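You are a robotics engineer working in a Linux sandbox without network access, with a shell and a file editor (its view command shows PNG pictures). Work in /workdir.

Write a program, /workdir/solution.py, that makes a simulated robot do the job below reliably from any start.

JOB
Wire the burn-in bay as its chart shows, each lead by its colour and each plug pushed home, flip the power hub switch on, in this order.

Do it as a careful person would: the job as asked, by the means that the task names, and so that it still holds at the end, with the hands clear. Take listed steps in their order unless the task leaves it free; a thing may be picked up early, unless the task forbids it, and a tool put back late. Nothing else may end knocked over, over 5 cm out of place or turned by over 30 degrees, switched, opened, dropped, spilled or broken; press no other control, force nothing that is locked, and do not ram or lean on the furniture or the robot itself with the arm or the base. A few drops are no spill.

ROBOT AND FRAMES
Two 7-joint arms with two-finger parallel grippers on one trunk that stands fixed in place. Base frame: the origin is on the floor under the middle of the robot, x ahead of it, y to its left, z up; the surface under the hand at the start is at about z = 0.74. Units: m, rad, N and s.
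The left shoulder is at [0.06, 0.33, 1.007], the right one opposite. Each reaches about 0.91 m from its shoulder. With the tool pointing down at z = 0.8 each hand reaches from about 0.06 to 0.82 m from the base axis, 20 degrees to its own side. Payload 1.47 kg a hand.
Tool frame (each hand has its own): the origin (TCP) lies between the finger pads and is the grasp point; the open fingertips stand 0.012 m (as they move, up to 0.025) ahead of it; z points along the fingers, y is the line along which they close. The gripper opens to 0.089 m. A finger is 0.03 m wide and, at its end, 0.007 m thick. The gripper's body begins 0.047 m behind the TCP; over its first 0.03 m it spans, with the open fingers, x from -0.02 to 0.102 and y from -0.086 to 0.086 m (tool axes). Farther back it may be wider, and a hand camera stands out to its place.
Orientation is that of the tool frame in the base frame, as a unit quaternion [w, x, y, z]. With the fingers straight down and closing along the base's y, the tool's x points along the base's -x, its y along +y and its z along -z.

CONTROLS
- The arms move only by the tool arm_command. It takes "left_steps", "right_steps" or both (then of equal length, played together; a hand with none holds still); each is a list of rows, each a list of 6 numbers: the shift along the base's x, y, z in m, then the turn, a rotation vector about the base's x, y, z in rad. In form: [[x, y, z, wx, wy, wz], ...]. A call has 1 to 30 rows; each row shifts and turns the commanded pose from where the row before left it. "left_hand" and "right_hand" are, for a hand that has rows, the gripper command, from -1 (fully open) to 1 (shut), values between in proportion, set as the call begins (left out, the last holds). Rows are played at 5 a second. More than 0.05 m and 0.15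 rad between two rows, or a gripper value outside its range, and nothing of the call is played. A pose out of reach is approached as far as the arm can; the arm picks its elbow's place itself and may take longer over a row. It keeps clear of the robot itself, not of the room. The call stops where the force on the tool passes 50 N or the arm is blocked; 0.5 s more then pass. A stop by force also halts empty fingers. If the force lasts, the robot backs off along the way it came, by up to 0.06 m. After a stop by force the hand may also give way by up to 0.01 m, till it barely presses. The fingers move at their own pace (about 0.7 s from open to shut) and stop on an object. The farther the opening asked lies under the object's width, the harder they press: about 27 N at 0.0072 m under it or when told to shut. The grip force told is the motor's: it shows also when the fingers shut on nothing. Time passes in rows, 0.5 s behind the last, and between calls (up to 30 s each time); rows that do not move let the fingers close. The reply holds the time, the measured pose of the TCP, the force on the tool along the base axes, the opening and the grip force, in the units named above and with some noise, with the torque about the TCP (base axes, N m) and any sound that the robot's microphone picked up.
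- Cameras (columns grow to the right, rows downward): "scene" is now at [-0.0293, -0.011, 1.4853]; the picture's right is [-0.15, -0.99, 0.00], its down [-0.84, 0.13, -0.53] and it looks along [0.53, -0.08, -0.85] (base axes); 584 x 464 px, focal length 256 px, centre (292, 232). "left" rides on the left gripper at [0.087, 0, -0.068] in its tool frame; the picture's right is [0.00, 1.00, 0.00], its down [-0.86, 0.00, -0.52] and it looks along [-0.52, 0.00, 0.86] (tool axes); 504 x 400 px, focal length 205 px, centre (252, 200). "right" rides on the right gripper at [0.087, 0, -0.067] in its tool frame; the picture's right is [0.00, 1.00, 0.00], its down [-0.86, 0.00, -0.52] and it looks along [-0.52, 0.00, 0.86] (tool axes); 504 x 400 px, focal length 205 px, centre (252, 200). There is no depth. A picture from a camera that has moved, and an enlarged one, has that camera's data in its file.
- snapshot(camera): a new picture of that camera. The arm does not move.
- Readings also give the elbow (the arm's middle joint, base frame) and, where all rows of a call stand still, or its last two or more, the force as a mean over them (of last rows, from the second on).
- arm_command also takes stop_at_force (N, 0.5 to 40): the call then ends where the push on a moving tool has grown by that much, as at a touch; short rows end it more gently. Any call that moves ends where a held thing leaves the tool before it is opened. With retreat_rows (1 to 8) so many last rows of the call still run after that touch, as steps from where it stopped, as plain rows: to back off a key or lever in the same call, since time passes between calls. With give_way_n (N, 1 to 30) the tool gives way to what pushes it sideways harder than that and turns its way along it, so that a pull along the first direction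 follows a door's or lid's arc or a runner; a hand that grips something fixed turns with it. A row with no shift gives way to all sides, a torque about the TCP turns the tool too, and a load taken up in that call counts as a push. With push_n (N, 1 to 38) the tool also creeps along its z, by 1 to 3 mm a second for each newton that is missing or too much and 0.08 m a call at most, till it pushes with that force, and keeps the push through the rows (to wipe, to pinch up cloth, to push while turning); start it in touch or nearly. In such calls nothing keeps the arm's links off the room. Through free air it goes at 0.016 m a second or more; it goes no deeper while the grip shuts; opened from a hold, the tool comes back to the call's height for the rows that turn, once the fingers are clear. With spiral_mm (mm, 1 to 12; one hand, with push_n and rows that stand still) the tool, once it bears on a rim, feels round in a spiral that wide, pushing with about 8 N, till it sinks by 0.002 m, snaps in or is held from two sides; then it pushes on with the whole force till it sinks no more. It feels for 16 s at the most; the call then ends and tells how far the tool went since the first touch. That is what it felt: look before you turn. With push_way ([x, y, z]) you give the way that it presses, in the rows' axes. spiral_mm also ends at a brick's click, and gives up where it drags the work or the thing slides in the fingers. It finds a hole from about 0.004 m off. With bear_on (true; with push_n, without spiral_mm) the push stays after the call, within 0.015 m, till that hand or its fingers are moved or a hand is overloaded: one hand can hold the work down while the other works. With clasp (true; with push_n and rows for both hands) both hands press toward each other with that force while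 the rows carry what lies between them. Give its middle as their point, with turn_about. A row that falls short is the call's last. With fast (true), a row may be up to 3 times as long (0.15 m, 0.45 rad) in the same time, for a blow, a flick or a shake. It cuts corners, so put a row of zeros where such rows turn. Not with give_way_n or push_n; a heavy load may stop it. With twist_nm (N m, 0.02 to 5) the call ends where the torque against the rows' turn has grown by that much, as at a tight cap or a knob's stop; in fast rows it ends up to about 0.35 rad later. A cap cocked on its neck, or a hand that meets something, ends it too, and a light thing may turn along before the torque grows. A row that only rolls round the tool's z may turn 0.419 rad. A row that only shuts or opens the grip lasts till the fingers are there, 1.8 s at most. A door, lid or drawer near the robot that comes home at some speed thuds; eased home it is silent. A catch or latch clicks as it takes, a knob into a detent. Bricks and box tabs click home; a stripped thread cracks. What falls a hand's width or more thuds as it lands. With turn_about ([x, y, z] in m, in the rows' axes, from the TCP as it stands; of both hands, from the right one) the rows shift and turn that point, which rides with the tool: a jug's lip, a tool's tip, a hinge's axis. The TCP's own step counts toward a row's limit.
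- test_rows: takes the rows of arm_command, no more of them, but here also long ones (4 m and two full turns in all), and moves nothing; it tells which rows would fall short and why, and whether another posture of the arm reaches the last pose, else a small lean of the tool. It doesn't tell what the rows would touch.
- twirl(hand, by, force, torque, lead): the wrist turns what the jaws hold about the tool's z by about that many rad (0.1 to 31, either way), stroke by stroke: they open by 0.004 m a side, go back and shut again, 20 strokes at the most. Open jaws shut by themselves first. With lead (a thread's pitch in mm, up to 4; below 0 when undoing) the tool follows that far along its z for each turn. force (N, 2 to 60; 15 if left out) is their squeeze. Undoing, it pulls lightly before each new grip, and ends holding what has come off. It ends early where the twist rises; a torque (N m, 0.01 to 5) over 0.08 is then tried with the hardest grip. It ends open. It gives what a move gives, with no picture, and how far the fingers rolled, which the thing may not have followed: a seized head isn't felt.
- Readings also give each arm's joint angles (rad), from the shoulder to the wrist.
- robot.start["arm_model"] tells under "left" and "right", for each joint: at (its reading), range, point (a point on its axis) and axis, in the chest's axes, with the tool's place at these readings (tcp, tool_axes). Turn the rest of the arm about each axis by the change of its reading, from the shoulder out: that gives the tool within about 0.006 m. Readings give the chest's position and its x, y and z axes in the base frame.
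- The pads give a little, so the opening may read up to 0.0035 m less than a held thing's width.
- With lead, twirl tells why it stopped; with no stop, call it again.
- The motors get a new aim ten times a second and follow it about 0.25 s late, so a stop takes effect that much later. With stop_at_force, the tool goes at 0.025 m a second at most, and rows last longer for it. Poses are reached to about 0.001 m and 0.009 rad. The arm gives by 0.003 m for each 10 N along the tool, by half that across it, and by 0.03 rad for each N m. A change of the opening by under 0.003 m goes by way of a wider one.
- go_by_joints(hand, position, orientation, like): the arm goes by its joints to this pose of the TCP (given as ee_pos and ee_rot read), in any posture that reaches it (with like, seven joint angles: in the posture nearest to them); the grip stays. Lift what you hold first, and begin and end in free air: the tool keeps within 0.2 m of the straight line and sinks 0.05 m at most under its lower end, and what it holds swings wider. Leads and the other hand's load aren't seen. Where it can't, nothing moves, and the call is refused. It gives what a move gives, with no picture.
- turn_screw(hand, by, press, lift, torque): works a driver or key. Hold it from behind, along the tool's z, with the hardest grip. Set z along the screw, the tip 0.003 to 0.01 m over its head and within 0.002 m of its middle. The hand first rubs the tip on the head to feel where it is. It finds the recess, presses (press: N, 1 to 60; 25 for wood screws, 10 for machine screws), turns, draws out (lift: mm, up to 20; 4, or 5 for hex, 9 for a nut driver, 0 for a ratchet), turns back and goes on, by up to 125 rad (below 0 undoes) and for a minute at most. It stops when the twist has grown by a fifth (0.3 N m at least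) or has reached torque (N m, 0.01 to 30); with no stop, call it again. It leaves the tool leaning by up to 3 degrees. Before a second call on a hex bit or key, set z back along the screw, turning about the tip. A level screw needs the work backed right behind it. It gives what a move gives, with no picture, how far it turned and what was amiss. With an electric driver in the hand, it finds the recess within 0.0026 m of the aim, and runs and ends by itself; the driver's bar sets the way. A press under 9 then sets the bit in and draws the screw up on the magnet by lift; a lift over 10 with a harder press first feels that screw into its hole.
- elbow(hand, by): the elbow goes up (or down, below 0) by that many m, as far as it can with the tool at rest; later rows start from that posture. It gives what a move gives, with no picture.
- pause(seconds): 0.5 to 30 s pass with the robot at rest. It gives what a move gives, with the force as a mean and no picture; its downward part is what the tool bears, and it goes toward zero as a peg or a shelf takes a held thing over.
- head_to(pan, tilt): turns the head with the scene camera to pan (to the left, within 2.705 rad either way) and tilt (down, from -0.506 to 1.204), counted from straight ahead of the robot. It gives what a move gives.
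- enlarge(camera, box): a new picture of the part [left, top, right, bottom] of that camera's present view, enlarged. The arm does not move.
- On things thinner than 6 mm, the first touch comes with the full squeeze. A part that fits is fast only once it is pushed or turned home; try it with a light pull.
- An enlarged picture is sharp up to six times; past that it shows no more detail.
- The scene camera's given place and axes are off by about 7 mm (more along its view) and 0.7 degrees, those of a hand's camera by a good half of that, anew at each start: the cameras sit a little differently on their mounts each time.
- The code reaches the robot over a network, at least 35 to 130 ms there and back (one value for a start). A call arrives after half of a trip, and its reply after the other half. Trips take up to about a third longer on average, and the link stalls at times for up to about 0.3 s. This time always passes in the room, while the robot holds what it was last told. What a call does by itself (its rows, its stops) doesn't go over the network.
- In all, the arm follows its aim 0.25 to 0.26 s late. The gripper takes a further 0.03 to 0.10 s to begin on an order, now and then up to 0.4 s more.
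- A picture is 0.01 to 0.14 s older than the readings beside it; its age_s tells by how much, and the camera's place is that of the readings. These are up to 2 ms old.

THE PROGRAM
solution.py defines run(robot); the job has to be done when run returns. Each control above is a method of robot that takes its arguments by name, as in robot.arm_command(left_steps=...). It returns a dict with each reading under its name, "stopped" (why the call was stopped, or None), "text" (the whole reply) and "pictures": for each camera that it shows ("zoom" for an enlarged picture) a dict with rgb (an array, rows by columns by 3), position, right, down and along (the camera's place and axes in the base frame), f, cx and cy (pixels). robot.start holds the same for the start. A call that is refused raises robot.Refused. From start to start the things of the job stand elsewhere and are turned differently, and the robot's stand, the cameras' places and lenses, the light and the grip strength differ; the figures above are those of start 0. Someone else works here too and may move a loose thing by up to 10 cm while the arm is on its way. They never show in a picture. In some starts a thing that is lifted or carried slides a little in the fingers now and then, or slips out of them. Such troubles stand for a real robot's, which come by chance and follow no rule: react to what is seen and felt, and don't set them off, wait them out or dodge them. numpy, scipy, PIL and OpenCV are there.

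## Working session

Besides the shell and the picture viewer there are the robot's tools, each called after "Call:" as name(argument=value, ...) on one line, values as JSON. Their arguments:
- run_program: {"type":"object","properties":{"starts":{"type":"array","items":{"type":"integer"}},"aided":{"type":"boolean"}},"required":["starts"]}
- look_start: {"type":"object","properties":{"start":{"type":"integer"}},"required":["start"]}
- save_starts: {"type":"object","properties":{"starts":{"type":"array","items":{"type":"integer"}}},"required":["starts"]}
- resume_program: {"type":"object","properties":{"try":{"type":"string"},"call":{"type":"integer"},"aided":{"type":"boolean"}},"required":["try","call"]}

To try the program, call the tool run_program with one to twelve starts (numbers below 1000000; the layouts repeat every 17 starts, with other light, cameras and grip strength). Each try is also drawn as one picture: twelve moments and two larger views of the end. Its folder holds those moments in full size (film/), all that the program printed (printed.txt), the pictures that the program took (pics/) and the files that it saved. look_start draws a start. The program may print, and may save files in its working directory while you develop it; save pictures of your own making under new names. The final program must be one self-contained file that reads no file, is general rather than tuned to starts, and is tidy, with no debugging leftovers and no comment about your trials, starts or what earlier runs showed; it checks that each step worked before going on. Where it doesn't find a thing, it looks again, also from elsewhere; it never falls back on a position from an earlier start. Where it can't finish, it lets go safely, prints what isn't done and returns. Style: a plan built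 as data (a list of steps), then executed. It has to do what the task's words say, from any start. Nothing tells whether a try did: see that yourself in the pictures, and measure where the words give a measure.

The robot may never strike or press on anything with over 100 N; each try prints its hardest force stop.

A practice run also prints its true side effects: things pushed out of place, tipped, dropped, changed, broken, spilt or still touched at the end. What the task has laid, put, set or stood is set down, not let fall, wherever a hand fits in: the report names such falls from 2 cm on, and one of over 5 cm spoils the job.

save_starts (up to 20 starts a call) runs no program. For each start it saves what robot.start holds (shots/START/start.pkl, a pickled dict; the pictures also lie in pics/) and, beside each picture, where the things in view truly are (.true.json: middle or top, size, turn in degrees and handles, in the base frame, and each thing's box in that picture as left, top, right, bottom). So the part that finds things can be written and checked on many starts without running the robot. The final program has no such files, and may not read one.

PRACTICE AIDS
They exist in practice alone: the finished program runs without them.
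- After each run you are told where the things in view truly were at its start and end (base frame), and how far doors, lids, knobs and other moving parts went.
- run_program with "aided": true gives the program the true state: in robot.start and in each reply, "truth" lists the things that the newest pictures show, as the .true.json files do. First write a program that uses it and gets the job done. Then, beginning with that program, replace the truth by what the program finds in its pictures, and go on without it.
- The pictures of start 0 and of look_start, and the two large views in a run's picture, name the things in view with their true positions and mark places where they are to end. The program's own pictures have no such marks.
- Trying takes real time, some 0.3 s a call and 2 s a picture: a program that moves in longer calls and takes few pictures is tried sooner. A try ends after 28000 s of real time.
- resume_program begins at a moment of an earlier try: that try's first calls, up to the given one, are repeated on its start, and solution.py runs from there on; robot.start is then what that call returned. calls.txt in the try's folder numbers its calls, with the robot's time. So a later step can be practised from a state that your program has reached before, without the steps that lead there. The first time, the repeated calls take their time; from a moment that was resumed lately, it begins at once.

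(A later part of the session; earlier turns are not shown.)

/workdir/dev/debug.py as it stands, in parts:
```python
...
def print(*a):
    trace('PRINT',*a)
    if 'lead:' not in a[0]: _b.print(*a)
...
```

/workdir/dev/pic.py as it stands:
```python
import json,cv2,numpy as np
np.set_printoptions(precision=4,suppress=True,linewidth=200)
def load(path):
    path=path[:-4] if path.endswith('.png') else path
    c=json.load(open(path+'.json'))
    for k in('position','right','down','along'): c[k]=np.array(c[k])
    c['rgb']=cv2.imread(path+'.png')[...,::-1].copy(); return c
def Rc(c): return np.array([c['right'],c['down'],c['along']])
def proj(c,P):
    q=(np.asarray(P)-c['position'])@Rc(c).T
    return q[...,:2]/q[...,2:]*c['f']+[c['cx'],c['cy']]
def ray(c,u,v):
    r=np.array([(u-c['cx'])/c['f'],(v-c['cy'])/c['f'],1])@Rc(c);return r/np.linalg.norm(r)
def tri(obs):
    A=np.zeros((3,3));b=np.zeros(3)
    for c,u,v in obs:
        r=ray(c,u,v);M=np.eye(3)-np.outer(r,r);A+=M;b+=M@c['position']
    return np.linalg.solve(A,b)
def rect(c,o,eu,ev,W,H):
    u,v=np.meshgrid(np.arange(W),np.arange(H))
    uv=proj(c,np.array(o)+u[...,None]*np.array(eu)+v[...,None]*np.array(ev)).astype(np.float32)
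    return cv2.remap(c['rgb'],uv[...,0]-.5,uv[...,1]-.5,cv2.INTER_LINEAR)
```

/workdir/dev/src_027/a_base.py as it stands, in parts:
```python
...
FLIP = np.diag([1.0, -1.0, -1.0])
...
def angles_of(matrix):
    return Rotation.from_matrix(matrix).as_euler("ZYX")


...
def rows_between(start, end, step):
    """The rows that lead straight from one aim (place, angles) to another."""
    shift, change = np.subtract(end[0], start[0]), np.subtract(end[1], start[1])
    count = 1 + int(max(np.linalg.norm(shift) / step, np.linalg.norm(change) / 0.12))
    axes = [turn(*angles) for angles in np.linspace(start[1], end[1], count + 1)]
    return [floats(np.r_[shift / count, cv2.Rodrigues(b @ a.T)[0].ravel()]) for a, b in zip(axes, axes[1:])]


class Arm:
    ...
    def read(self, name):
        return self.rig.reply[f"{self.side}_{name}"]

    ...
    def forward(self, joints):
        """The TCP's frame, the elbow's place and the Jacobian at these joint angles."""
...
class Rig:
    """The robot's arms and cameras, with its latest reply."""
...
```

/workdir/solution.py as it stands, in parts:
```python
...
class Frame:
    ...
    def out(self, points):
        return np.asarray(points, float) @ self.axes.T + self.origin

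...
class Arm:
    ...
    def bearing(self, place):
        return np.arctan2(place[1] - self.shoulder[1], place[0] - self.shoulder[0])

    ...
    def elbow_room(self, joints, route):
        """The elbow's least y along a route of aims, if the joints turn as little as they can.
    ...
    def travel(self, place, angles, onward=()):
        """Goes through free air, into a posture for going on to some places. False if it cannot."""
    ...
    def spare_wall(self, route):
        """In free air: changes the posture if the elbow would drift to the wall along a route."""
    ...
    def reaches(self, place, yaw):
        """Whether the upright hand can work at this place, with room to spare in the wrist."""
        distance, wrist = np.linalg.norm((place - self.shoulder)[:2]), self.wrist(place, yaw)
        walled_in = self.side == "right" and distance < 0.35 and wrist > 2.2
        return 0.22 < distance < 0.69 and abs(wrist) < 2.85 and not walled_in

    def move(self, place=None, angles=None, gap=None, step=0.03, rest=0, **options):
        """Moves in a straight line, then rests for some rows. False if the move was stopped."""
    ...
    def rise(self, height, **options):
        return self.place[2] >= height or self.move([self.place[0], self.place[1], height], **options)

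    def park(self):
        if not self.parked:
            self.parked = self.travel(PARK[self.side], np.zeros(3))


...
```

```bash
cd /workdir && cat dev/env.py && cat > dev/t_e66.py <<'EOF'
exec(open('/workdir/dev/env.py').read())
def trace(*a): print(*a)
class R:
    start=pickle.load(open('/workdir/shots/15/start.pkl','rb'))
rig=Rig(R());arm=rig.arms['right']
np.set_printoptions(precision=3,suppress=True,linewidth=200)
print(arm.limits)
q=np.array([-1.983,-0.9,1.431,2.05,0.911,1.38,-2.22])
t,e,J=arm.forward(q);print(t.origin,e)
A=angles_of(t.axes@FLIP)
route=[(t.origin,A),(np.array([.517,-.429,.766]),A),(np.array([.517,-.429,.796]),A),(np.array([.265,-.25,.796]),A)]
for s,en in zip(route,route[1:]):
    for i,row in enumerate(rows_between(s,en,0.01)):
        for _ in range(4):
            t,e,J=arm.forward(q);q=q+np.linalg.pinv(J,0.003)@row/4
        print(i,t.origin,e,q,round(np.linalg.norm(J,-2),3))
EOF
python dev/t_e66.py
```

```text
import sys,glob,time,json,pickle;sys.path.insert(0,'/workdir/dev')
from pic import load
exec(''.join(open(f).read() for f in sorted(glob.glob('/workdir/dev/src/*.py'))))
np.set_printoptions(precision=4,suppress=True,linewidth=200)
KIND={'purple':'usb','yellow':'net','green':'net','red':'power','orange':'power'}
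COL={'purple':(160,60,255),'yellow':(255,230,0),'green':(0,220,60),'red':(255,0,0),'orange':(255,140,0)}
def drawmap(m,plugs=(),traces=()):
    im=np.zeros(m.any.shape+(3,),np.float32)+40
    for c in HUES: im+=m.masks[c][...,None]*np.array(COL[c])*0.8
    im=np.clip(im,0,255).astype(np.uint8)
    px=lambda p:tuple(int(round(v)) for v in m.frame.into(p)[:2]/m.CELL)
    for f in plugs: cv2.arrowedLine(im,px(f.out([-BODY,0,0])),px(f.out([0.015,0,0])),(255,255,255),1,tipLength=0.2)
    for t in traces:
        for p in t[::2]: cv2.circle(im,px(p),1,(0,255,255),-1)
    return np.ascontiguousarray(im.transpose(1,0,2)[::-1,::-1])
def drawfit(pic,fr,shape):
    im=(255*(pic.rgb/255)**0.7).astype(np.uint8)
    for part in plug_parts(shape):
        cv2.polylines(im,[cv2.convexHull(np.round(pic.project(fr.out(part))*16).astype(np.int32))],True,(0,255,255),1,cv2.LINE_AA,4)
    return im
def logtext(run):
    fs=glob.glob(f'/workdir/runs/{run}/trace.txt')+glob.glob(f'/workdir/runs/{run}/*/trace.txt')+[f'/workdir/runs/{run}/printed.txt']
    return open(fs[0]).read()
[[-3.054 -2.025 -3.054 -0.052 -3.054 -1.658 -3.054]
 [ 3.054  2.059  3.054  3.159  3.054  3.107  3.054]]
[ 0.515 -0.429  0.93 ] [ 0.198 -0.145  1.195]
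0 [ 0.515 -0.429  0.922] [ 0.199 -0.144  1.193] [-1.987 -0.907  1.45   2.064  0.926  1.361 -2.226] 0.158
1 [ 0.515 -0.429  0.913] [ 0.201 -0.143  1.191] [-1.993 -0.913  1.47   2.076  0.941  1.343 -2.232] 0.16
2 [ 0.515 -0.429  0.903] [ 0.203 -0.142  1.188] [-1.998 -0.92   1.49   2.088  0.957  1.324 -2.239] 0.161
3 [ 0.515 -0.429  0.894] [ 0.205 -0.141  1.186] [-2.005 -0.926  1.511  2.099  0.973  1.306 -2.245] 0.162
4 [ 0.515 -0.429  0.884] [ 0.207 -0.141  1.184] [-2.012 -0.933  1.533  2.109  0.99   1.288 -2.252] 0.163
5 [ 0.515 -0.429  0.874] [ 0.209 -0.14   1.181] [-2.02  -0.94   1.555  2.118  1.007  1.271 -2.258] 0.164
6 [ 0.516 -0.429  0.865] [ 0.212 -0.14   1.178] [-2.028 -0.947  1.577  2.126  1.024  1.253 -2.265] 0.165
7 [ 0.516 -0.429  0.855] [ 0.214 -0.139  1.176] [-2.037 -0.954  1.6    2.133  1.042  1.236 -2.272] 0.166
8 [ 0.516 -0.429  0.845] [ 0.217 -0.139  1.173] [-2.046 -0.962  1.624  2.139  1.06   1.219 -2.279] 0.167
9 [ 0.516 -0.429  0.836] [ 0.219 -0.139  1.17 ] [-2.056 -0.97   1.647  2.144  1.079  1.203 -2.287] 0.168
10 [ 0.516 -0.429  0.826] [ 0.222 -0.138  1.167] [-2.066 -0.978  1.671  2.149  1.098  1.187 -2.294] 0.17
11 [ 0.516 -0.429  0.817] [ 0.225 -0.138  1.164] [-2.077 -0.987  1.695  2.152  1.117  1.171 -2.302] 0.171
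12 [ 0.516 -0.429  0.807] [ 0.228 -0.138  1.16 ] [-2.088 -0.996  1.719  2.155  1.136  1.156 -2.309] 0.172
13 [ 0.516 -0.429  0.797] [ 0.231 -0.138  1.157] [-2.1   -1.006  1.744  2.156  1.156  1.141 -2.317] 0.174
14 [ 0.516 -0.429  0.788] [ 0.234 -0.138  1.153] [-2.112 -1.016  1.768  2.157  1.176  1.126 -2.325] 0.175
15 [ 0.516 -0.429  0.778] [ 0.238 -0.138  1.15 ] [-2.124 -1.027  1.793  2.156  1.196  1.112 -2.332] 0.177
16 [ 0.516 -0.429  0.768] [ 0.241 -0.139  1.146] [-2.136 -1.038  1.817  2.155  1.217  1.098 -2.34 ] 0.179
0 [ 0.516 -0.429  0.772] [ 0.24  -0.139  1.147] [-2.127 -1.029  1.798  2.156  1.201  1.109 -2.334] 0.178
1 [ 0.516 -0.429  0.779] [ 0.237 -0.139  1.15 ] [-2.117 -1.021  1.779  2.156  1.185  1.12  -2.328] 0.177
2 [ 0.516 -0.429  0.787] [ 0.235 -0.138  1.153] [-2.108 -1.013  1.76   2.156  1.169  1.131 -2.322] 0.176
3 [ 0.516 -0.429  0.794] [ 0.232 -0.138  1.156] [-2.099 -1.005  1.741  2.155  1.154  1.143 -2.316] 0.174
0 [ 0.51  -0.425  0.796] [ 0.226 -0.135  1.158] [-2.062 -0.998  1.728  2.19   1.156  1.136 -2.315] 0.173
1 [ 0.502 -0.419  0.796] [ 0.218 -0.13   1.16 ] [-2.025 -0.992  1.714  2.224  1.158  1.13  -2.314] 0.172
2 [ 0.494 -0.413  0.796] [ 0.21  -0.125  1.162] [-1.986 -0.986  1.699  2.257  1.161  1.124 -2.313] 0.17
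3 [ 0.486 -0.408  0.796] [ 0.201 -0.121  1.164] [-1.947 -0.981  1.684  2.29   1.163  1.119 -2.311] 0.168
4 [ 0.478 -0.402  0.796] [ 0.193 -0.116  1.166] [-1.908 -0.977  1.669  2.323  1.166  1.114 -2.308] 0.166
5 [ 0.469 -0.396  0.796] [ 0.184 -0.112  1.168] [-1.868 -0.974  1.654  2.354  1.169  1.11  -2.304] 0.163
6 [ 0.461 -0.39   0.796] [ 0.175 -0.108  1.169] [-1.827 -0.971  1.638  2.386  1.172  1.106 -2.299] 0.161
7 [ 0.453 -0.385  0.796] [ 0.165 -0.105  1.17 ] [-1.785 -0.969  1.621  2.417  1.175  1.103 -2.294] 0.158
8 [ 0.445 -0.379  0.796] [ 0.156 -0.101  1.171] [-1.743 -0.969  1.605  2.448  1.178  1.101 -2.287] 0.155
9 [ 0.437 -0.373  0.796] [ 0.146 -0.098  1.172] [-1.7   -0.969  1.588  2.478  1.181  1.099 -2.28 ] 0.152
10 [ 0.429 -0.367  0.796] [ 0.135 -0.094  1.173] [-1.656 -0.97   1.57   2.508  1.185  1.099 -2.272] 0.149
11 [ 0.42  -0.362  0.796] [ 0.125 -0.092  1.173] [-1.611 -0.972  1.553  2.537  1.188  1.099 -2.263] 0.146
12 [ 0.412 -0.356  0.796] [ 0.114 -0.089  1.173] [-1.566 -0.975  1.536  2.566  1.191  1.099 -2.253] 0.143
13 [ 0.404 -0.35   0.796] [ 0.103 -0.086  1.173] [-1.519 -0.979  1.518  2.594  1.195  1.101 -2.241] 0.14
14 [ 0.396 -0.345  0.796] [ 0.091 -0.084  1.172] [-1.472 -0.985  1.501  2.622  1.198  1.104 -2.229] 0.137
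15 [ 0.388 -0.339  0.796] [ 0.079 -0.083  1.171] [-1.424 -0.992  1.484  2.65   1.202  1.107 -2.215] 0.134
16 [ 0.38  -0.333  0.796] [ 0.067 -0.081  1.17 ] [-1.376 -1.     1.467  2.677  1.205  1.111 -2.2  ] 0.132
17 [ 0.372 -0.327  0.796] [ 0.055 -0.08   1.169] [-1.326 -1.009  1.45   2.704  1.209  1.117 -2.183] 0.129
18 [ 0.364 -0.322  0.796] [ 0.042 -0.08   1.167] [-1.276 -1.019  1.433  2.731  1.212  1.123 -2.165] 0.126
19 [ 0.355 -0.316  0.796] [ 0.028 -0.08   1.165] [-1.224 -1.031  1.417  2.757  1.216  1.13  -2.146] 0.124
20 [ 0.347 -0.31   0.796] [ 0.015 -0.08   1.163] [-1.172 -1.043  1.401  2.782  1.219  1.139 -2.125] 0.122
21 [ 0.339 -0.304  0.796] [ 0.001 -0.082  1.16 ] [-1.119 -1.057  1.386  2.807  1.222  1.148 -2.101] 0.119
22 [ 0.331 -0.299  0.796] [-0.014 -0.084  1.157] [-1.064 -1.072  1.371  2.832  1.224  1.158 -2.076] 0.117
23 [ 0.323 -0.293  0.796] [-0.028 -0.087  1.154] [-1.009 -1.089  1.357  2.856  1.227  1.169 -2.049] 0.114
24 [ 0.315 -0.287  0.796] [-0.043 -0.09   1.15 ] [-0.952 -1.106  1.343  2.879  1.229  1.181 -2.02 ] 0.112
25 [ 0.307 -0.282  0.796] [-0.058 -0.095  1.146] [-0.895 -1.124  1.33   2.902  1.231  1.194 -1.989] 0.109
26 [ 0.299 -0.276  0.796] [-0.074 -0.1    1.141] [-0.836 -1.144  1.318  2.925  1.233  1.208 -1.956] 0.107
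27 [ 0.29  -0.27   0.796] [-0.089 -0.107  1.137] [-0.776 -1.164  1.307  2.946  1.234  1.223 -1.92 ] 0.105
28 [ 0.282 -0.264  0.796] [-0.104 -0.115  1.132] [-0.715 -1.185  1.296  2.967  1.236  1.239 -1.882] 0.102
29 [ 0.274 -0.259  0.796] [-0.119 -0.124  1.126] [-0.653 -1.207  1.287  2.987  1.237  1.255 -1.842] 0.1
30 [ 0.266 -0.253  0.796] [-0.134 -0.135  1.121] [-0.59  -1.23   1.278  3.007  1.238  1.272 -1.799] 0.098
```

```bash
cd /workdir && cat > dev/p7.py <<'EOF'

import pickle as _pk
def run(robot):
    rig=Rig(robot);arm=rig.arms['right'];rig.arms['left'].park();arm.park();arm.move(gap=0.0)
    seed=int(abs(robot.start['left_ee_pos'][0])*1e4);rng=np.random.default_rng(seed);out=[]
    routes=[(np.array([.517,-.429]),np.radians(77),np.array([.265,-.25]),np.radians(77))]
    while len(routes)<16:
        p,q=[np.array([rng.uniform(.24,.5),rng.uniform(-.42,0.0)]) for _ in range(2)];y=rng.uniform(-2,3.0);y2=rng.choice([y,0.0,y+rng.uniform(-1,1)])
        if arm.reaches(np.r_[p,.8],y) and arm.reaches(np.r_[q,.8],y2) and np.linalg.norm(p-q)>0.12 and abs(y-arm.bearing(p))<2.8 and abs(y2-arm.bearing(q))<2.8: routes.append((p,y,q,y2))
    for p,y,q,y2 in routes:
        if not arm.travel(np.r_[p,.93],[y,0,0],[np.r_[p,.767]]): continue
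        log=[]
        def note(): log.append((np.array(arm.place),np.array(arm.angles),np.array(arm.read('joint angles')),np.array(arm.read('elbow')),rig.reply['time'],rig.reply['text']))
        note();arm.move(np.r_[p,.86]);note();arm.move(np.r_[p,.80],step=0.01);note()
        goal=(np.r_[q,.80],np.array([arm.angles[0]+y2-y,0,0]))
        trace('route',p,y,q,y2,'room',arm.elbow_room(arm.read('joint angles'),[(arm.place,arm.angles),goal]),np.array(arm.read('joint angles')))
        n=1+int(max(np.linalg.norm(goal[0]-arm.place)/0.029,abs(y2-y)/0.3));P0,A0=arm.place,arm.angles
        for i in range(1,n+1):
            ok=arm.move(P0+(goal[0]-P0)*i/n,A0+(goal[1]-A0)*i/n,step=0.01,stop_at_force=5);note()
            trace('   ',ok,arm.place,np.array(arm.read('elbow')),np.array(arm.read('joint angles')))
            if not ok or arm.read('elbow')[1]<-0.335: break
        out.append(log);_pk.dump(out,open('log.pkl','wb'))
        arm.spare_wall([(arm.place+[0,0,.13],arm.angles)]);arm.rise(.93)
    arm.park()
EOF
cat dev/src/*.py dev/debug.py dev/p7.py > solution.py && python -m py_compile solution.py
```

```text
(no output)
```

Call:
run_program(starts=[66,63], aided=true)

```text
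start 66: the program ran to its end; ended at 358 s after 199 calls; force stops 0; side effects: none; picture: runs/028_start66/film.png
truly, at the start (base frame, m): purple usb lead middle [0.517, 0.179, 0.742]; purple plug middle [0.472, 0.103, 0.744], turned 146.0 degrees; purple plug middle [0.505, 0.08, 0.744], turned 146.0 degrees; yellow network lead middle [0.433, 0.089, 0.743]; yellow plug middle [0.385, -0.009, 0.746], turned 147.0 degrees; yellow plug middle [0.418, -0.031, 0.746], turned 147.0 degrees; green network lead middle [0.504, -0.369, 0.743]; green plug middle [0.491, -0.244, 0.746], turned 33.0 degrees; green plug middle [0.524, -0.223, 0.746], turned 33.0 degrees; red power lead middle [0.278, 0.19, 0.743]; red plug middle [0.254, 0.056, 0.746], turned 178.0 degrees; red plug middle [0.294, 0.055, 0.746], turned 178.0 degrees; orange power lead middle [0.296, -0.192, 0.743]; orange plug middle [0.256, -0.083, 0.746], turned 10.0 degrees; orange plug middle [0.296, -0.076, 0.746], turned 10.0 degrees; power hub switch middle [0.597, -0.172, 0.813], slid to 0.0 (shut 0.0, open 0.016)
truly, at the end (base frame, m): purple usb lead middle [0.517, 0.179, 0.742]; purple plug middle [0.472, 0.103, 0.744], turned 146.0 degrees; purple plug middle [0.505, 0.08, 0.744], turned 146.0 degrees; yellow network lead middle [0.433, 0.089, 0.743]; yellow plug middle [0.385, -0.009, 0.746], turned 147.0 degrees; yellow plug middle [0.418, -0.031, 0.746], turned 147.0 degrees; green network lead middle [0.504, -0.369, 0.743]; green plug middle [0.491, -0.244, 0.746], turned 33.0 degrees; green plug middle [0.524, -0.223, 0.746], turned 33.0 degrees; red power lead middle [0.278, 0.19, 0.743]; red plug middle [0.254, 0.056, 0.746], turned 178.0 degrees;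 red plug middle [0.294, 0.055, 0.746], turned 178.0 degrees; orange power lead middle [0.296, -0.192, 0.743]; orange plug middle [0.256, -0.083, 0.746], turned 10.0 degrees; orange plug middle [0.296, -0.076, 0.746], turned 10.0 degrees; power hub switch middle [0.597, -0.172, 0.813], slid to 0.0 (shut 0.0, open 0.016)
truly, parts that move: power hub switch slides from 0 (shut) to 16 (open) mm: 0 at the start, 0 to 0 on the way, 0 at the end

start 63: the program ran to its end; ended at 387 s after 207 calls; force stops 0; side effects: none; picture: runs/028_start63/film.png
truly, at the start (base frame, m): purple usb lead middle [0.532, 0.099, 0.742]; purple plug middle [0.468, 0.027, 0.745], turned 150.0 degrees; purple plug middle [0.503, 0.007, 0.744], turned 150.0 degrees; yellow network lead middle [0.426, 0.037, 0.743]; yellow plug middle [0.449, -0.063, 0.746], turned 177.0 degrees; yellow plug middle [0.489, -0.065, 0.746], turned 177.0 degrees; green network lead middle [0.557, -0.367, 0.742]; green plug middle [0.538, -0.231, 0.746], turned 19.0 degrees; green plug middle [0.576, -0.218, 0.746], turned 19.0 degrees; red power lead middle [0.275, 0.161, 0.742]; red plug middle [0.295, 0.027, 0.746], turned -163.0 degrees; red plug middle [0.333, 0.038, 0.746], turned -163.0 degrees; orange power lead middle [0.378, -0.167, 0.743]; orange plug middle [0.296, -0.085, 0.746], turned 35.0 degrees; orange plug middle [0.329, -0.062, 0.746], turned 35.0 degrees; power hub switch middle [0.647, -0.172, 0.813], slid to 0.0 (shut 0.0, open 0.016)
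truly, at the end (base frame, m): purple usb lead middle [0.532, 0.099, 0.742]; purple plug middle [0.468, 0.027, 0.745], turned 150.0 degrees; purple plug middle [0.503, 0.007, 0.744], turned 150.0 degrees; yellow network lead middle [0.426, 0.037, 0.743]; yellow plug middle [0.449, -0.063, 0.746], turned 177.0 degrees; yellow plug middle [0.489, -0.065, 0.746], turned 177.0 degrees; green network lead middle [0.557, -0.367, 0.742]; green plug middle [0.538, -0.231, 0.746], turned 19.0 degrees; green plug middle [0.576, -0.218, 0.746], turned 19.0 degrees; red power lead middle [0.275, 0.161, 0.742]; red plug middle [0.295, 0.027, 0.746], turned -163.0 degrees; red plug middle [0.333, 0.038, 0.746], turned -163.0 degrees; orange power lead middle [0.378, -0.167, 0.743]; orange plug middle [0.296, -0.085, 0.746], turned 35.0 degrees; orange plug middle [0.329, -0.062, 0.746], turned 35.0 degrees; power hub switch middle [0.647, -0.172, 0.813], slid to 0.0 (shut 0.0, open 0.016)
truly, parts that move: power hub switch slides from 0 (shut) to 16 (open) mm: 0 at the start, 0 to 0 on the way, 0 at the end
```

```bash
cd /workdir && head -60 runs/028_start66/trace.txt | cut -c1-200
```

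```text
[3 5s] travel right -0.2966 [-1.935 -0.404  1.6    2.093  0.461  1.083 -1.904]
[6 8s] route [ 0.517 -0.429] 1.3439 [ 0.265 -0.25 ] 1.3439 room -0.3763 [-2.297 -0.545  2.054  2.208  0.698  0.792 -2.051]
[7 8s]     True [ 0.494 -0.413  0.8  ] [ 0.189 -0.232  1.257] [-2.18  -0.48   1.988  2.307  0.674  0.744 -2.018]
[8 9s]     True [ 0.471 -0.396  0.8  ] [ 0.164 -0.23   1.27 ] [-2.037 -0.417  1.899  2.407  0.639  0.698 -1.969]
[9 10s]     True [ 0.448 -0.38   0.8  ] [ 0.141 -0.234  1.277] [-1.852 -0.361  1.768  2.499  0.6    0.658 -1.909]
[10 11s]     True [ 0.425 -0.364  0.8  ] [ 0.118 -0.233  1.282] [-1.613 -0.339  1.578  2.583  0.59   0.641 -1.868]
[11 12s]     True [ 0.402 -0.348  0.8  ] [ 0.093 -0.222  1.284] [-1.379 -0.38   1.405  2.66   0.646  0.651 -1.868]
[12 13s]     True [ 0.38  -0.331  0.8  ] [ 0.066 -0.206  1.279] [-1.192 -0.447  1.29   2.73   0.721  0.677 -1.873]
[13 13s]     True [ 0.357 -0.315  0.8  ] [ 0.03  -0.192  1.268] [-1.014 -0.534  1.197  2.8    0.796  0.723 -1.864]
[14 14s]     True [ 0.334 -0.299  0.8  ] [-0.002 -0.181  1.256] [-0.874 -0.623  1.152  2.861  0.866  0.773 -1.847]
[15 15s]     True [ 0.311 -0.283  0.8  ] [-0.039 -0.181  1.246] [-0.728 -0.705  1.114  2.92   0.916  0.822 -1.798]
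[16 16s]     True [ 0.288 -0.266  0.8  ] [-0.059 -0.247  1.266] [-0.337 -0.616  0.803  3.014  0.689  0.709 -1.538]
[17 17s]     True [ 0.265 -0.25   0.8  ] [-0.082 -0.289  1.266] [-0.073 -0.653  0.628  3.079  0.583  0.703 -1.356]
[18 19s] travel right -0.295 [-1.199 -0.88   0.8    2.648  0.62   1.259 -1.744]
[21 21s] route [ 0.338 -0.409] 0.9101 [ 0.256 -0.11 ] 0.0129 room -0.1948 [-1.36  -0.621  1.23   2.815  0.894  0.785 -1.836]
[22 22s]     True [ 0.33  -0.382  0.8  ] [ 0.044 -0.15   1.242] [-1.222 -0.7    1.211  2.861  0.953  0.831 -1.695]
[23 23s]     True [ 0.323 -0.355  0.8  ] [ 0.02  -0.145  1.236] [-1.084 -0.744  1.18   2.89   0.97   0.864 -1.524]
[24 24s]     True [ 0.316 -0.328  0.8  ] [-0.011 -0.161  1.239] [-0.908 -0.731  1.127  2.92   0.932  0.846 -1.302]
[25 25s]     True [ 0.308 -0.3    0.8  ] [-0.033 -0.2    1.258] [-0.663 -0.642  0.984  2.958  0.812  0.754 -1.028]
[26 26s]     True [ 0.301 -0.273  0.8  ] [-0.051 -0.223  1.261] [-0.487 -0.625  0.913  2.976  0.766  0.735 -0.798]
[27 27s]     True [ 0.293 -0.246  0.8  ] [-0.06  -0.236  1.262] [-0.384 -0.63   0.932  2.972  0.771  0.74  -0.597]
[28 28s]     True [ 0.286 -0.219  0.8  ] [-0.069 -0.241  1.259] [-0.333 -0.639  0.991  2.955  0.82   0.754 -0.45 ]
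[29 29s]     True [ 0.278 -0.191  0.8  ] [-0.076 -0.241  1.258] [-0.291 -0.656  1.054  2.927  0.855  0.778 -0.286]
[30 30s]     True [ 0.271 -0.164  0.8  ] [-0.082 -0.238  1.249] [-0.29  -0.661  1.141  2.885  0.892  0.798 -0.133]
[31 31s]     True [ 0.264 -0.137  0.8  ] [-0.086 -0.237  1.25 ] [-0.284 -0.658  1.215  2.841  0.913  0.806  0.021]
[32 31s]     True [ 0.256 -0.11   0.8  ] [-0.09  -0.235  1.244] [-0.291 -0.67   1.29   2.794  0.946  0.822  0.155]
[33 33s] travel right -0.295 [-0.445 -0.948  1.196  2.338  0.879  1.379  0.413]
[36 35s] route [ 0.26  -0.004] -0.1076 [ 0.295 -0.2  ] -0.1076 room -0.1844 [-0.581 -0.871  1.6    2.468  1.107  1.03   0.342]
[37 35s]     True [ 0.265 -0.032  0.8  ] [-0.104 -0.171  1.195] [-0.546 -0.869  1.543  2.541  1.108  1.026  0.283]
[38 36s]     True [ 0.27 -0.06  0.8 ] [-0.103 -0.174  1.203] [-0.527 -0.855  1.496  2.608  1.101  1.009  0.223]
[39 37s]     True [ 0.275 -0.088  0.8  ] [-0.103 -0.174  1.203] [-0.522 -0.86   1.45   2.665  1.105  1.004  0.155]
[40 38s]     True [ 0.28  -0.116  0.8  ] [-0.1   -0.18   1.205] [-0.517 -0.846  1.405  2.726  1.096  0.984  0.089]
[41 39s]     True [ 0.285 -0.144  0.8  ] [-0.094 -0.18   1.213] [-0.524 -0.836  1.356  2.777  1.082  0.969  0.021]
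[42 40s]     True [ 0.29  -0.172  0.8  ] [-0.096 -0.18   1.214] [-0.546 -0.84   1.312  2.819  1.073  0.963 -0.056]
[43 41s]     True [ 0.295 -0.2    0.8  ] [-0.073 -0.196  1.235] [-0.529 -0.744  1.218  2.866  0.981  0.873 -0.082]
[44 42s] travel right -0.295 [-0.486 -1.351  0.8    2.77   0.777  1.614  1.475]
[47 45s] route [ 0.249 -0.206] -1.6973 [ 0.481 -0.368] 0.0 room -0.3466 [ 0.11  -0.628  0.66   3.06   0.6    0.696  1.885]
[48 46s]     True [ 0.273 -0.222  0.8  ] [-0.053 -0.302  1.281] [ 0.026 -0.536  0.588  3.023  0.497  0.641  1.665]
[49 47s]     True [ 0.296 -0.238  0.8  ] [-0.029 -0.302  1.29 ] [-0.038 -0.457  0.517  2.983  0.403  0.6    1.452]
[50 47s]     True [ 0.319 -0.254  0.8  ] [ 0.004 -0.3    1.298] [-0.101 -0.367  0.464  2.934  0.3    0.56   1.269]
[51 48s]     True [ 0.342 -0.271  0.8  ] [ 0.024 -0.305  1.301] [-0.141 -0.29   0.4    2.878  0.22   0.545  1.077]
[52 49s]     True [ 0.365 -0.287  0.8  ] [ 0.053 -0.311  1.304] [-0.175 -0.209  0.342  2.813  0.145  0.534  0.885]
[53 50s]     True [ 0.389 -0.303  0.8  ] [ 0.07  -0.315  1.304] [-0.199 -0.138  0.295  2.747  0.086  0.531  0.702]
[54 51s]     True [ 0.412 -0.319  0.8  ] [ 0.094 -0.325  1.305] [-0.22  -0.066  0.255  2.676  0.038  0.527  0.513]
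[55 52s]     True [ 0.435 -0.335  0.8  ] [ 0.114 -0.333  1.302] [-0.241  0.005  0.225  2.594  0.005  0.546  0.323]
[56 52s]     True [ 0.458 -0.351  0.8  ] [ 0.134 -0.339  1.295] [-0.262  0.073  0.206  2.506 -0.021  0.565  0.136]
[56 53s] spare -0.3385 -0.334
[57 54s] travel right -0.295 [-1.324 -0.9    0.914  2.586  0.702  1.291 -1.891]
[60 57s] route [ 0.358 -0.408] 1.0163 [ 0.483 -0.315] 0.0 room -0.213 [-1.442 -0.576  1.312  2.754  0.864  0.761 -1.894]
[61 58s]     True [ 0.379 -0.392  0.8  ] [ 0.099 -0.174  1.255] [-1.491 -0.583  1.408  2.693  0.885  0.778 -1.682]
[62 58s]     True [ 0.4   -0.377  0.8  ] [ 0.109 -0.165  1.248] [-1.552 -0.621  1.499  2.625  0.922  0.817 -1.484]
[63 59s]     True [ 0.421 -0.361  0.8  ] [ 0.117 -0.152  1.238] [-1.6   -0.656  1.571  2.555  0.946  0.855 -1.278]
[64 60s]     True [ 0.442 -0.346  0.8  ] [ 0.13  -0.139  1.224] [-1.649 -0.714  1.634  2.48   0.986  0.901 -1.091]
[65 61s]     True [ 0.462 -0.33   0.8  ] [ 0.135 -0.129  1.215] [-1.689 -0.761  1.682  2.405  1.007  0.944 -0.887]
[66 61s]     True [ 0.483 -0.315  0.8  ] [ 0.146 -0.123  1.203] [-1.735 -0.81   1.728  2.321  1.028  0.988 -0.684]
[67 62s] travel right -0.295 [-0.85  -0.927  0.8    2.665  0.64   1.289  0.52 ]
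[70 65s] route [ 0.341 -0.307] -1.0205 [ 0.283 -0.123] 0.0 room -0.2635 [-0.904 -0.581  1.147  2.852  0.826  0.742  0.513]
[71 66s]     True [ 0.333 -0.281  0.8  ] [-0.009 -0.191  1.262] [-0.785 -0.604  1.131  2.868  0.841  0.752  0.456]
[72 66s]     True [ 0.324 -0.255  0.8  ] [-0.025 -0.2    1.259] [-0.688 -0.602  1.134  2.869  0.85   0.756  0.4  ]
[73 67s]     True [ 0.316 -0.229  0.8  ] [-0.041 -0.208  1.255] [-0.6   -0.628  1.154  2.866  0.871  0.773  0.347]
```

```bash
cd /workdir && cat > dev/t_e28.py <<'EOF'
exec(open('/workdir/dev/env.py').read())
def trace(*a): print(*a)
class R:
    start=pickle.load(open('/workdir/shots/15/start.pkl','rb'))
rig=Rig(R());arm=rig.arms['right']
np.set_printoptions(precision=3,suppress=True,linewidth=200)
for run in sys.argv[1:]:
  for k,log in enumerate(pickle.load(open(f'/workdir/runs/{run}/log.pkl','rb'))):
    for i,(a,b) in enumerate(zip(log,log[1:])):
        q=a[2].copy()
        for row in rows_between((a[0],a[1]),(b[0],b[1]),0.003):
            q=q+np.linalg.pinv(arm.forward(q)[2],0.003)@row
        e=arm.forward(q)[1];e0=arm.forward(b[2])[1]
        d=np.linalg.norm(e-e0)
        if d>0.006: print(run,k,i,'from e',a[3],'q',a[2],'-> model',e,'real',b[3],'dq',b[2]-q,'dt %.1f'%(b[4]-a[4]))
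EOF
python dev/t_e28.py 028_start66 028_start63
```

```text
028_start66 0 11 from e [-0.039 -0.181  1.246] q [-0.728 -0.705  1.114  2.92   0.916  0.822 -1.798] -> model [-0.077 -0.185  1.228] real [-0.059 -0.247  1.266] dq [ 0.242  0.188 -0.284  0.038 -0.273 -0.18   0.195] dt 2.2
028_start66 0 12 from e [-0.059 -0.247  1.266] q [-0.337 -0.616  0.803  3.014  0.689  0.709 -1.538] -> model [-0.095 -0.258  1.251] real [-0.082 -0.289  1.266] dq [ 0.137  0.069 -0.187  0.016 -0.17  -0.074  0.115] dt 2.1
028_start66 1 3 from e [ 0.044 -0.15   1.242] q [-1.222 -0.7    1.211  2.861  0.953  0.831 -1.695] -> model [ 0.016 -0.136  1.228] real [ 0.02  -0.145  1.236] dq [ 0.016  0.036 -0.027 -0.002 -0.036 -0.026  0.024] dt 1.8
028_start66 1 4 from e [ 0.02  -0.145  1.236] q [-1.084 -0.744  1.18   2.89   0.97   0.864 -1.524] -> model [-0.013 -0.137  1.221] real [-0.011 -0.161  1.239] dq [ 0.062  0.089 -0.06   0.007 -0.087 -0.076  0.066] dt 2.0
028_start66 1 5 from e [-0.011 -0.161  1.239] q [-0.908 -0.731  1.127  2.92   0.932  0.846 -1.302] -> model [-0.04  -0.156  1.227] real [-0.033 -0.2    1.258] dq [ 0.145  0.157 -0.166  0.026 -0.171 -0.147  0.116] dt 2.0
028_start66 1 6 from e [-0.033 -0.2    1.258] q [-0.663 -0.642  0.984  2.958  0.812  0.754 -1.028] -> model [-0.054 -0.2    1.249] real [-0.051 -0.223  1.261] dq [ 0.099  0.069 -0.12   0.017 -0.105 -0.063  0.075] dt 2.1
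028_start66 1 7 from e [-0.051 -0.223  1.261] q [-0.487 -0.625  0.913  2.976  0.766  0.735 -0.798] -> model [-0.065 -0.226  1.256] real [-0.06  -0.236  1.262] dq [ 0.041  0.03  -0.043  0.004 -0.052 -0.027  0.045] dt 1.7
028_start66 2 8 from e [-0.096 -0.18   1.214] q [-0.546 -0.84   1.312  2.819  1.073  0.963 -0.056] -> model [-0.085 -0.175  1.216] real [-0.073 -0.196  1.235] dq [ 0.05   0.089 -0.05   0.009 -0.075 -0.076  0.053] dt 2.0
028_start66 3 1 from e [-0.178 -0.18   1.113] q [-0.401 -1.307  1.007  2.916  0.969  1.433  1.489] -> model [-0.168 -0.178  1.124] real [-0.086 -0.314  1.269] dq [ 0.515  0.585 -0.609  0.079 -0.617 -0.57   0.431] dt 2.5
028_start66 11 5 from e [-0.077 -0.2    1.234] q [-0.499 -0.742  1.203  2.88   0.983  0.864 -1.614] -> model [-0.103 -0.209  1.224] real [-0.091 -0.222  1.24 ] dq [ 0.046  0.071 -0.048  0.006 -0.065 -0.065  0.051] dt 1.6
028_start66 11 6 from e [-0.091 -0.222  1.24 ] q [-0.349 -0.73   1.154  2.908  0.955  0.843 -1.464] -> model [-0.114 -0.235  1.229] real [-0.086 -0.265  1.255] dq [ 0.135  0.142 -0.152  0.023 -0.171 -0.125  0.121] dt 1.9
028_start66 13 9 from e [-0.032 -0.126  1.204] q [-0.92  -0.878  1.358  2.779  1.105  1.    -0.316] -> model [-0.03  -0.128  1.206] real [-0.025 -0.148  1.227] dq [ 0.042  0.093 -0.044  0.01  -0.066 -0.079  0.041] dt 2.0
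028_start66 13 10 from e [-0.025 -0.148  1.227] q [-0.876 -0.778  1.258  2.845  1.021  0.906 -0.4  ] -> model [-0.024 -0.151  1.23 ] real [-0.023 -0.163  1.239] dq [ 0.041  0.048 -0.035  0.01  -0.046 -0.048  0.043] dt 1.8
028_start66 13 11 from e [-0.023 -0.163  1.239] q [-0.84  -0.728  1.157  2.904  0.951  0.846 -0.485] -> model [-0.021 -0.166  1.242] real [-0.018 -0.208  1.269] dq [ 0.146  0.13  -0.182  0.023 -0.174 -0.117  0.112] dt 2.0
028_start63 0 9 from e [ 0.029 -0.095  1.186] q [-1.22  -0.942  1.396  2.751  1.154  1.058 -2.119] -> model [-0.01  -0.096  1.178] real [-0.009 -0.144  1.229] dq [ 0.099  0.22  -0.088  0.021 -0.155 -0.194  0.11 ] dt 2.1
028_start63 0 10 from e [-0.009 -0.144  1.229] q [-0.97  -0.768  1.258  2.843  1.012  0.894 -1.95 ] -> model [-0.047 -0.145  1.215] real [-0.037 -0.185  1.25 ] dq [ 0.107  0.162 -0.115  0.021 -0.143 -0.147  0.105] dt 2.1
028_start63 0 11 from e [-0.037 -0.185  1.25 ] q [-0.707 -0.686  1.096  2.927  0.901  0.801 -1.784] -> model [-0.076 -0.19   1.232] real [-0.06  -0.249  1.266] dq [ 0.222  0.171 -0.272  0.028 -0.264 -0.159  0.183] dt 2.2
028_start63 0 12 from e [-0.06  -0.249  1.266] q [-0.337 -0.616  0.799  3.011  0.686  0.71  -1.538] -> model [-0.095 -0.258  1.251] real [-0.085 -0.292  1.263] dq [ 0.157  0.068 -0.202  0.022 -0.181 -0.076  0.125] dt 2.2
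028_start63 10 8 from e [-0.098 -0.156  1.189] q [-0.609 -0.937  1.354  2.796  1.136  1.051 -0.096] -> model [-0.122 -0.173  1.182] real [-0.088 -0.227  1.241] dq [ 0.155  0.267 -0.157  0.031 -0.212 -0.241  0.151] dt 2.2
```

```bash
cd /workdir && cat > dev/t_dist.py <<'EOF'
import json,glob,numpy as np
for s in range(17):
    f=sorted(glob.glob(f'/workdir/shots/{s}/**/*scene*.true.json',recursive=True))[0]
    T=json.load(open(f));T=T if isinstance(T,list) else T.get('things',T)
    out=[]
    for o in T:
        if o['name'].endswith('plug'):
            c=np.array(o['centre']);d=np.linalg.norm(c[:2]-[.06,-.33])
            if d<0.36: out.append((o['name'][:3],c[:2].round(2).tolist(),round(d,3),round(o['yaw']+90)))
    print(s,out)
EOF
python dev/t_dist.py; grep -h " tow " runs/02[137]_*/trace.txt | grep right | cut -c1-140 | head -60
```

```text
0 [('red', [0.24, -0.04], np.float64(0.346), -75), ('ora', [0.27, -0.12], np.float64(0.296), 93), ('ora', [0.31, -0.12], np.float64(0.327), 93)]
1 [('ora', [0.36, -0.22], np.float64(0.319), 100), ('ora', [0.39, -0.22], np.float64(0.348), 105)]
2 [('ora', [0.26, -0.2], np.float64(0.239), 103), ('ora', [0.3, -0.19], np.float64(0.276), 103)]
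3 [('red', [0.24, -0.02], np.float64(0.359), 235), ('red', [0.28, -0.05], np.float64(0.359), 238), ('ora', [0.3, -0.2], np.float64(0.278), 65), ('ora', [0.34, -0.21], np.float64(0.303), 65)]
4 [('red', [0.24, -0.06], np.float64(0.323), -80), ('red', [0.28, -0.06], np.float64(0.352), -80)]
5 [('red', [0.3, -0.11], np.float64(0.327), 270), ('red', [0.34, -0.11], np.float64(0.358), 270), ('ora', [0.3, -0.23], np.float64(0.262), 114), ('ora', [0.34, -0.21], np.float64(0.302), 114)]
6 [('ora', [0.3, -0.13], np.float64(0.313), 92), ('ora', [0.34, -0.13], np.float64(0.345), 92)]
7 [('red', [0.25, -0.03], np.float64(0.358), 255), ('ora', [0.3, -0.19], np.float64(0.276), 63), ('ora', [0.33, -0.2], np.float64(0.3), 63)]
8 []
9 [('ora', [0.35, -0.22], np.float64(0.31), 111), ('ora', [0.39, -0.2], np.float64(0.35), 111)]
10 [('ora', [0.29, -0.23], np.float64(0.247), 78), ('ora', [0.32, -0.24], np.float64(0.28), 78)]
11 [('ora', [0.33, -0.12], np.float64(0.339), 76)]
12 [('ora', [0.3, -0.08], np.float64(0.34), 125)]
13 []
14 [('gre', [0.36, -0.18], np.float64(0.339), 70), ('ora', [0.28, -0.27], np.float64(0.23), 104), ('ora', [0.32, -0.26], np.float64(0.27), 104)]
15 [('ora', [0.26, -0.08], np.float64(0.315), 100), ('ora', [0.3, -0.08], np.float64(0.347), 100)]
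16 [('ora', [0.3, -0.19], np.float64(0.281), 95), ('ora', [0.34, -0.18], np.float64(0.316), 92)]
[260 654s] tow 0.07 False [-0.163  0.027 -0.036] 104.9575 right [-0.2   -0.07  -0.036] 104.9575
[283 713s] tow 0.054 False [-0.176 -0.011 -0.036] 81.8675 right [-0.28   0.14  -0.036] 81.8675
[232 560s] tow 0.082 True [-0.122 -0.175 -0.036] 44.601 right [-0.14  -0.13  -0.036] 44.601
[309 763s] tow 0.054 True [-0.222  0.207 -0.036] 59.6278 right [-0.18   0.2   -0.036] 59.6278
[263 710s] tow 0.062 False [-0.219 -0.077 -0.036] 68.6565 right [-0.18  -0.16  -0.036] 68.6565
[320 836s] tow 0.078 True [-0.221 -0.061 -0.036] 83.4044 right [-0.18  -0.04  -0.036] 83.4044
[224 565s] tow 0.054 True [-0.175 -0.042 -0.036] 47.4568 right [-0.22  -0.04  -0.036] 47.4568
[348 842s] tow 0.146 False [-0.113 -0.174 -0.036] 80.8564 right [-0.24  -0.25  -0.036] 80.8564
[371 892s] tow 0.094 True [-0.218 -0.206 -0.036] 67.7931 right [-0.2   -0.22  -0.036] 45.2931
[176 449s] tow 0.074 True [-0.056 -0.079 -0.036] 56.0118 right [-0.14  -0.04  -0.036] 56.0118
[196 519s] tow 0.062 True [-0.091 -0.03  -0.036] 33.147 right [-0.14   0.05  -0.036] 33.147
[218 582s] tow 0.142 True [-0.193  0.009 -0.036] 28.6245 right [-0.2   -0.04  -0.036] 28.6245
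[241 643s] tow 0.054 True [-0.141  0.024 -0.036] 44.5796 right [-0.18   0.05  -0.036] 44.5796
[261 684s] tow 0.054 True [-0.111  0.028 -0.036] 51.9669 right [-0.12   0.08  -0.036] 51.9669
[421 1050s] tow 0.118 True [-0.157 -0.119 -0.036] -72.583 right [-0.12  -0.1   -0.036] -72.583
[153 361s] tow 0.254 False [-0.021 -0.216 -0.036] 58.8994 right [-0.28  -0.25  -0.036] 58.8994
[222 543s] tow 0.054 True [-0.125  0.097 -0.036] 48.997 right [-0.18   0.08  -0.036] 48.997
[263 623s] tow 0.07 True [-0.139  0.084 -0.036] 42.087 right [-0.2    0.08  -0.036] 42.087
[282 666s] tow 0.054 True [-0.179  0.084 -0.036] 54.4747 right [-0.14   0.08  -0.036] 54.4747
[325 760s] tow 0.09 True [-0.152  0.075 -0.036] 34.4475 right [-0.16   0.05  -0.036] 11.9475
[366 838s] tow 0.106 True [-0.163  0.063 -0.036] 31.5827 right [-0.16  -0.01  -0.036] 31.5827
[572 1245s] tow 0.094 True [-0.054  0.003 -0.036] 99.4747 right [-0.08   0.05  -0.036] 99.4747
[606 1330s] tow 0.138 True [-0.071  0.011 -0.036] 58.9267 right [-0.12   0.02  -0.036] 58.9267
[153 381s] tow 0.09 True [-0.048  0.075 -0.036] 81.8747 right [-0.14   0.08  -0.036] 81.8747
[253 659s] tow 0.098 False [-0.146  0.255 -0.036] 80.19 right [-0.28   0.38  -0.036] 80.19
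[302 800s] tow 0.086 True [-0.278 -0.075 -0.036] -79.0535 right [-0.24  -0.1   -0.036] -79.0535
[210 536s] tow 0.078 True [-0.232  0.241 -0.036] 36.066 right [-0.2    0.29  -0.036] 36.066
[153 377s] tow 0.19 False [-0.013 -0.221 -0.036] 83.0883 right [-0.26  -0.13  -0.036] 83.0883
[167 412s] tow 0.206 False [-0.016 -0.237 -0.036] 81.1786 right [-0.28  -0.13  -0.036] 81.1786
[189 490s] tow 0.13 True [-0.207 -0.106 -0.036] 24.07 right [-0.2   -0.16  -0.036] 24.07
[201 529s] tow 0.206 False [-0.028 -0.236 -0.036] 79.3176 right [-0.26  -0.04  -0.036] 79.3176
[225 593s] tow 0.106 True [-0.196 -0.003 -0.036] 69.6129 right [-0.18  -0.04  -0.036] 69.6129
[231 586s] tow 0.054 True [-0.222  0.208 -0.036] 58.9934 right [-0.18   0.2   -0.036] 58.9934
[257 643s] tow 0.054 True [-0.18   0.197 -0.036] 60.9027 right [-0.14   0.17  -0.036] 60.9027
[279 640s] tow 0.098 False [-0.111 -0.126 -0.036] 89.4426 right [-0.2   -0.19  -0.036] 89.4426
[316 703s] tow 0.054 True [-0.185 -0.15  -0.036] 79.1906 right [-0.14  -0.16  -0.036] 79.1906
[362 796s] tow 0.054 True [-0.189 -0.108 -0.036] 69.1638 right [-0.24  -0.1   -0.036] 69.1638
[235 574s] tow 0.054 True [-0.289  0.288 -0.036] 68.0264 right [-0.26   0.26  -0.036] 90.5264
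[153 414s] tow 0.054 True [-0.045 -0.063 -0.036] -127.4799 right [-0.12  -0.01  -0.036] -127.4799
[172 455s] tow 0.054 True [-0.084 -0.027 -0.036] 34.4302 right [-0.14   0.05  -0.036] 34.4302
[208 524s] tow 0.134 True [-0.192  0.005 -0.036] 27.9976 right [-0.22  -0.01  -0.036] 5.4976
[239 600s] tow 0.054 True [-0.152  0.03  -0.036] 26.8175 right [-0.16   0.08  -0.036] 26.8175
[153 408s] tow 0.306 False [-0.066 -0.219 -0.036] 131.3994 right [-0.28   0.17  -0.036] 131.3994
[173 473s] tow 0.054 True [-0.067  0.065 -0.036] 0.1562 right [-0.14   0.02  -0.036] 0.1562
[324 806s] tow 0.13 False [-0.186 -0.068 -0.036] 98.0475 right [-0.22  -0.19  -0.036] 98.0475
[362 880s] tow 0.054 True [-0.214 -0.118 -0.036] 88.021 right [-0.18  -0.16  -0.036] 88.021
[408 968s] tow 0.054 True [-0.222 -0.101 -0.036] 85.6333 right [-0.26  -0.1   -0.036] 85.6333
[153 351s] tow 0.074 True [-0.046  0.092 -0.036] 79.4564 right [-0.14   0.08  -0.036] 79.4564
[253 581s] tow 0.114 False [-0.169  0.257 -0.036] 66.0875 right [-0.24   0.41  -0.036] 66.0875
[260 616s] tow 0.086 False [-0.195 -0.135 -0.036] -78.4516 right [-0.26  -0.19  -0.036] -78.4516
[286 665s] tow 0.058 True [-0.26  -0.163 -0.036] -85.3344 right [-0.22  -0.16  -0.036] -85.3344
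[186 421s] tow 0.19 False [-0.026 -0.22  -0.036] 80.2423 right [-0.26  -0.19  -0.036] 80.2423
[231 546s] tow 0.054 True [-0.223  0.208 -0.036] 58.2192 right [-0.18   0.2   -0.036] 58.2192
[257 592s] tow 0.054 True [-0.179  0.199 -0.036] 59.1751 right [-0.14   0.17  -0.036] 59.1751
[308 710s] tow 0.13 False [-0.21  -0.076 -0.036] -72.9609 right [-0.26  -0.19  -0.036] -72.9609
[328 753s] tow 0.09 True [-0.263 -0.148 -0.036] -80.3216 right [-0.26  -0.16  -0.036] -102.8216
[375 853s] tow 0.054 True [-0.263 -0.097 -0.036] -72.7356 right [-0.26  -0.1   -0.036] -117.7356
[260 621s] tow 0.07 False [-0.246 -0.047 -0.036] 51.2726 right [-0.26  -0.13  -0.036] 51.2726
[283 665s] tow 0.074 False [-0.224 -0.11  -0.036] 78.9387 right [-0.24  -0.19  -0.036] 78.9387
[280 666s] tow 0.094 False [-0.111 -0.123 -0.036] 89.0249 right [-0.2   -0.19  -0.036] 89.0249
```

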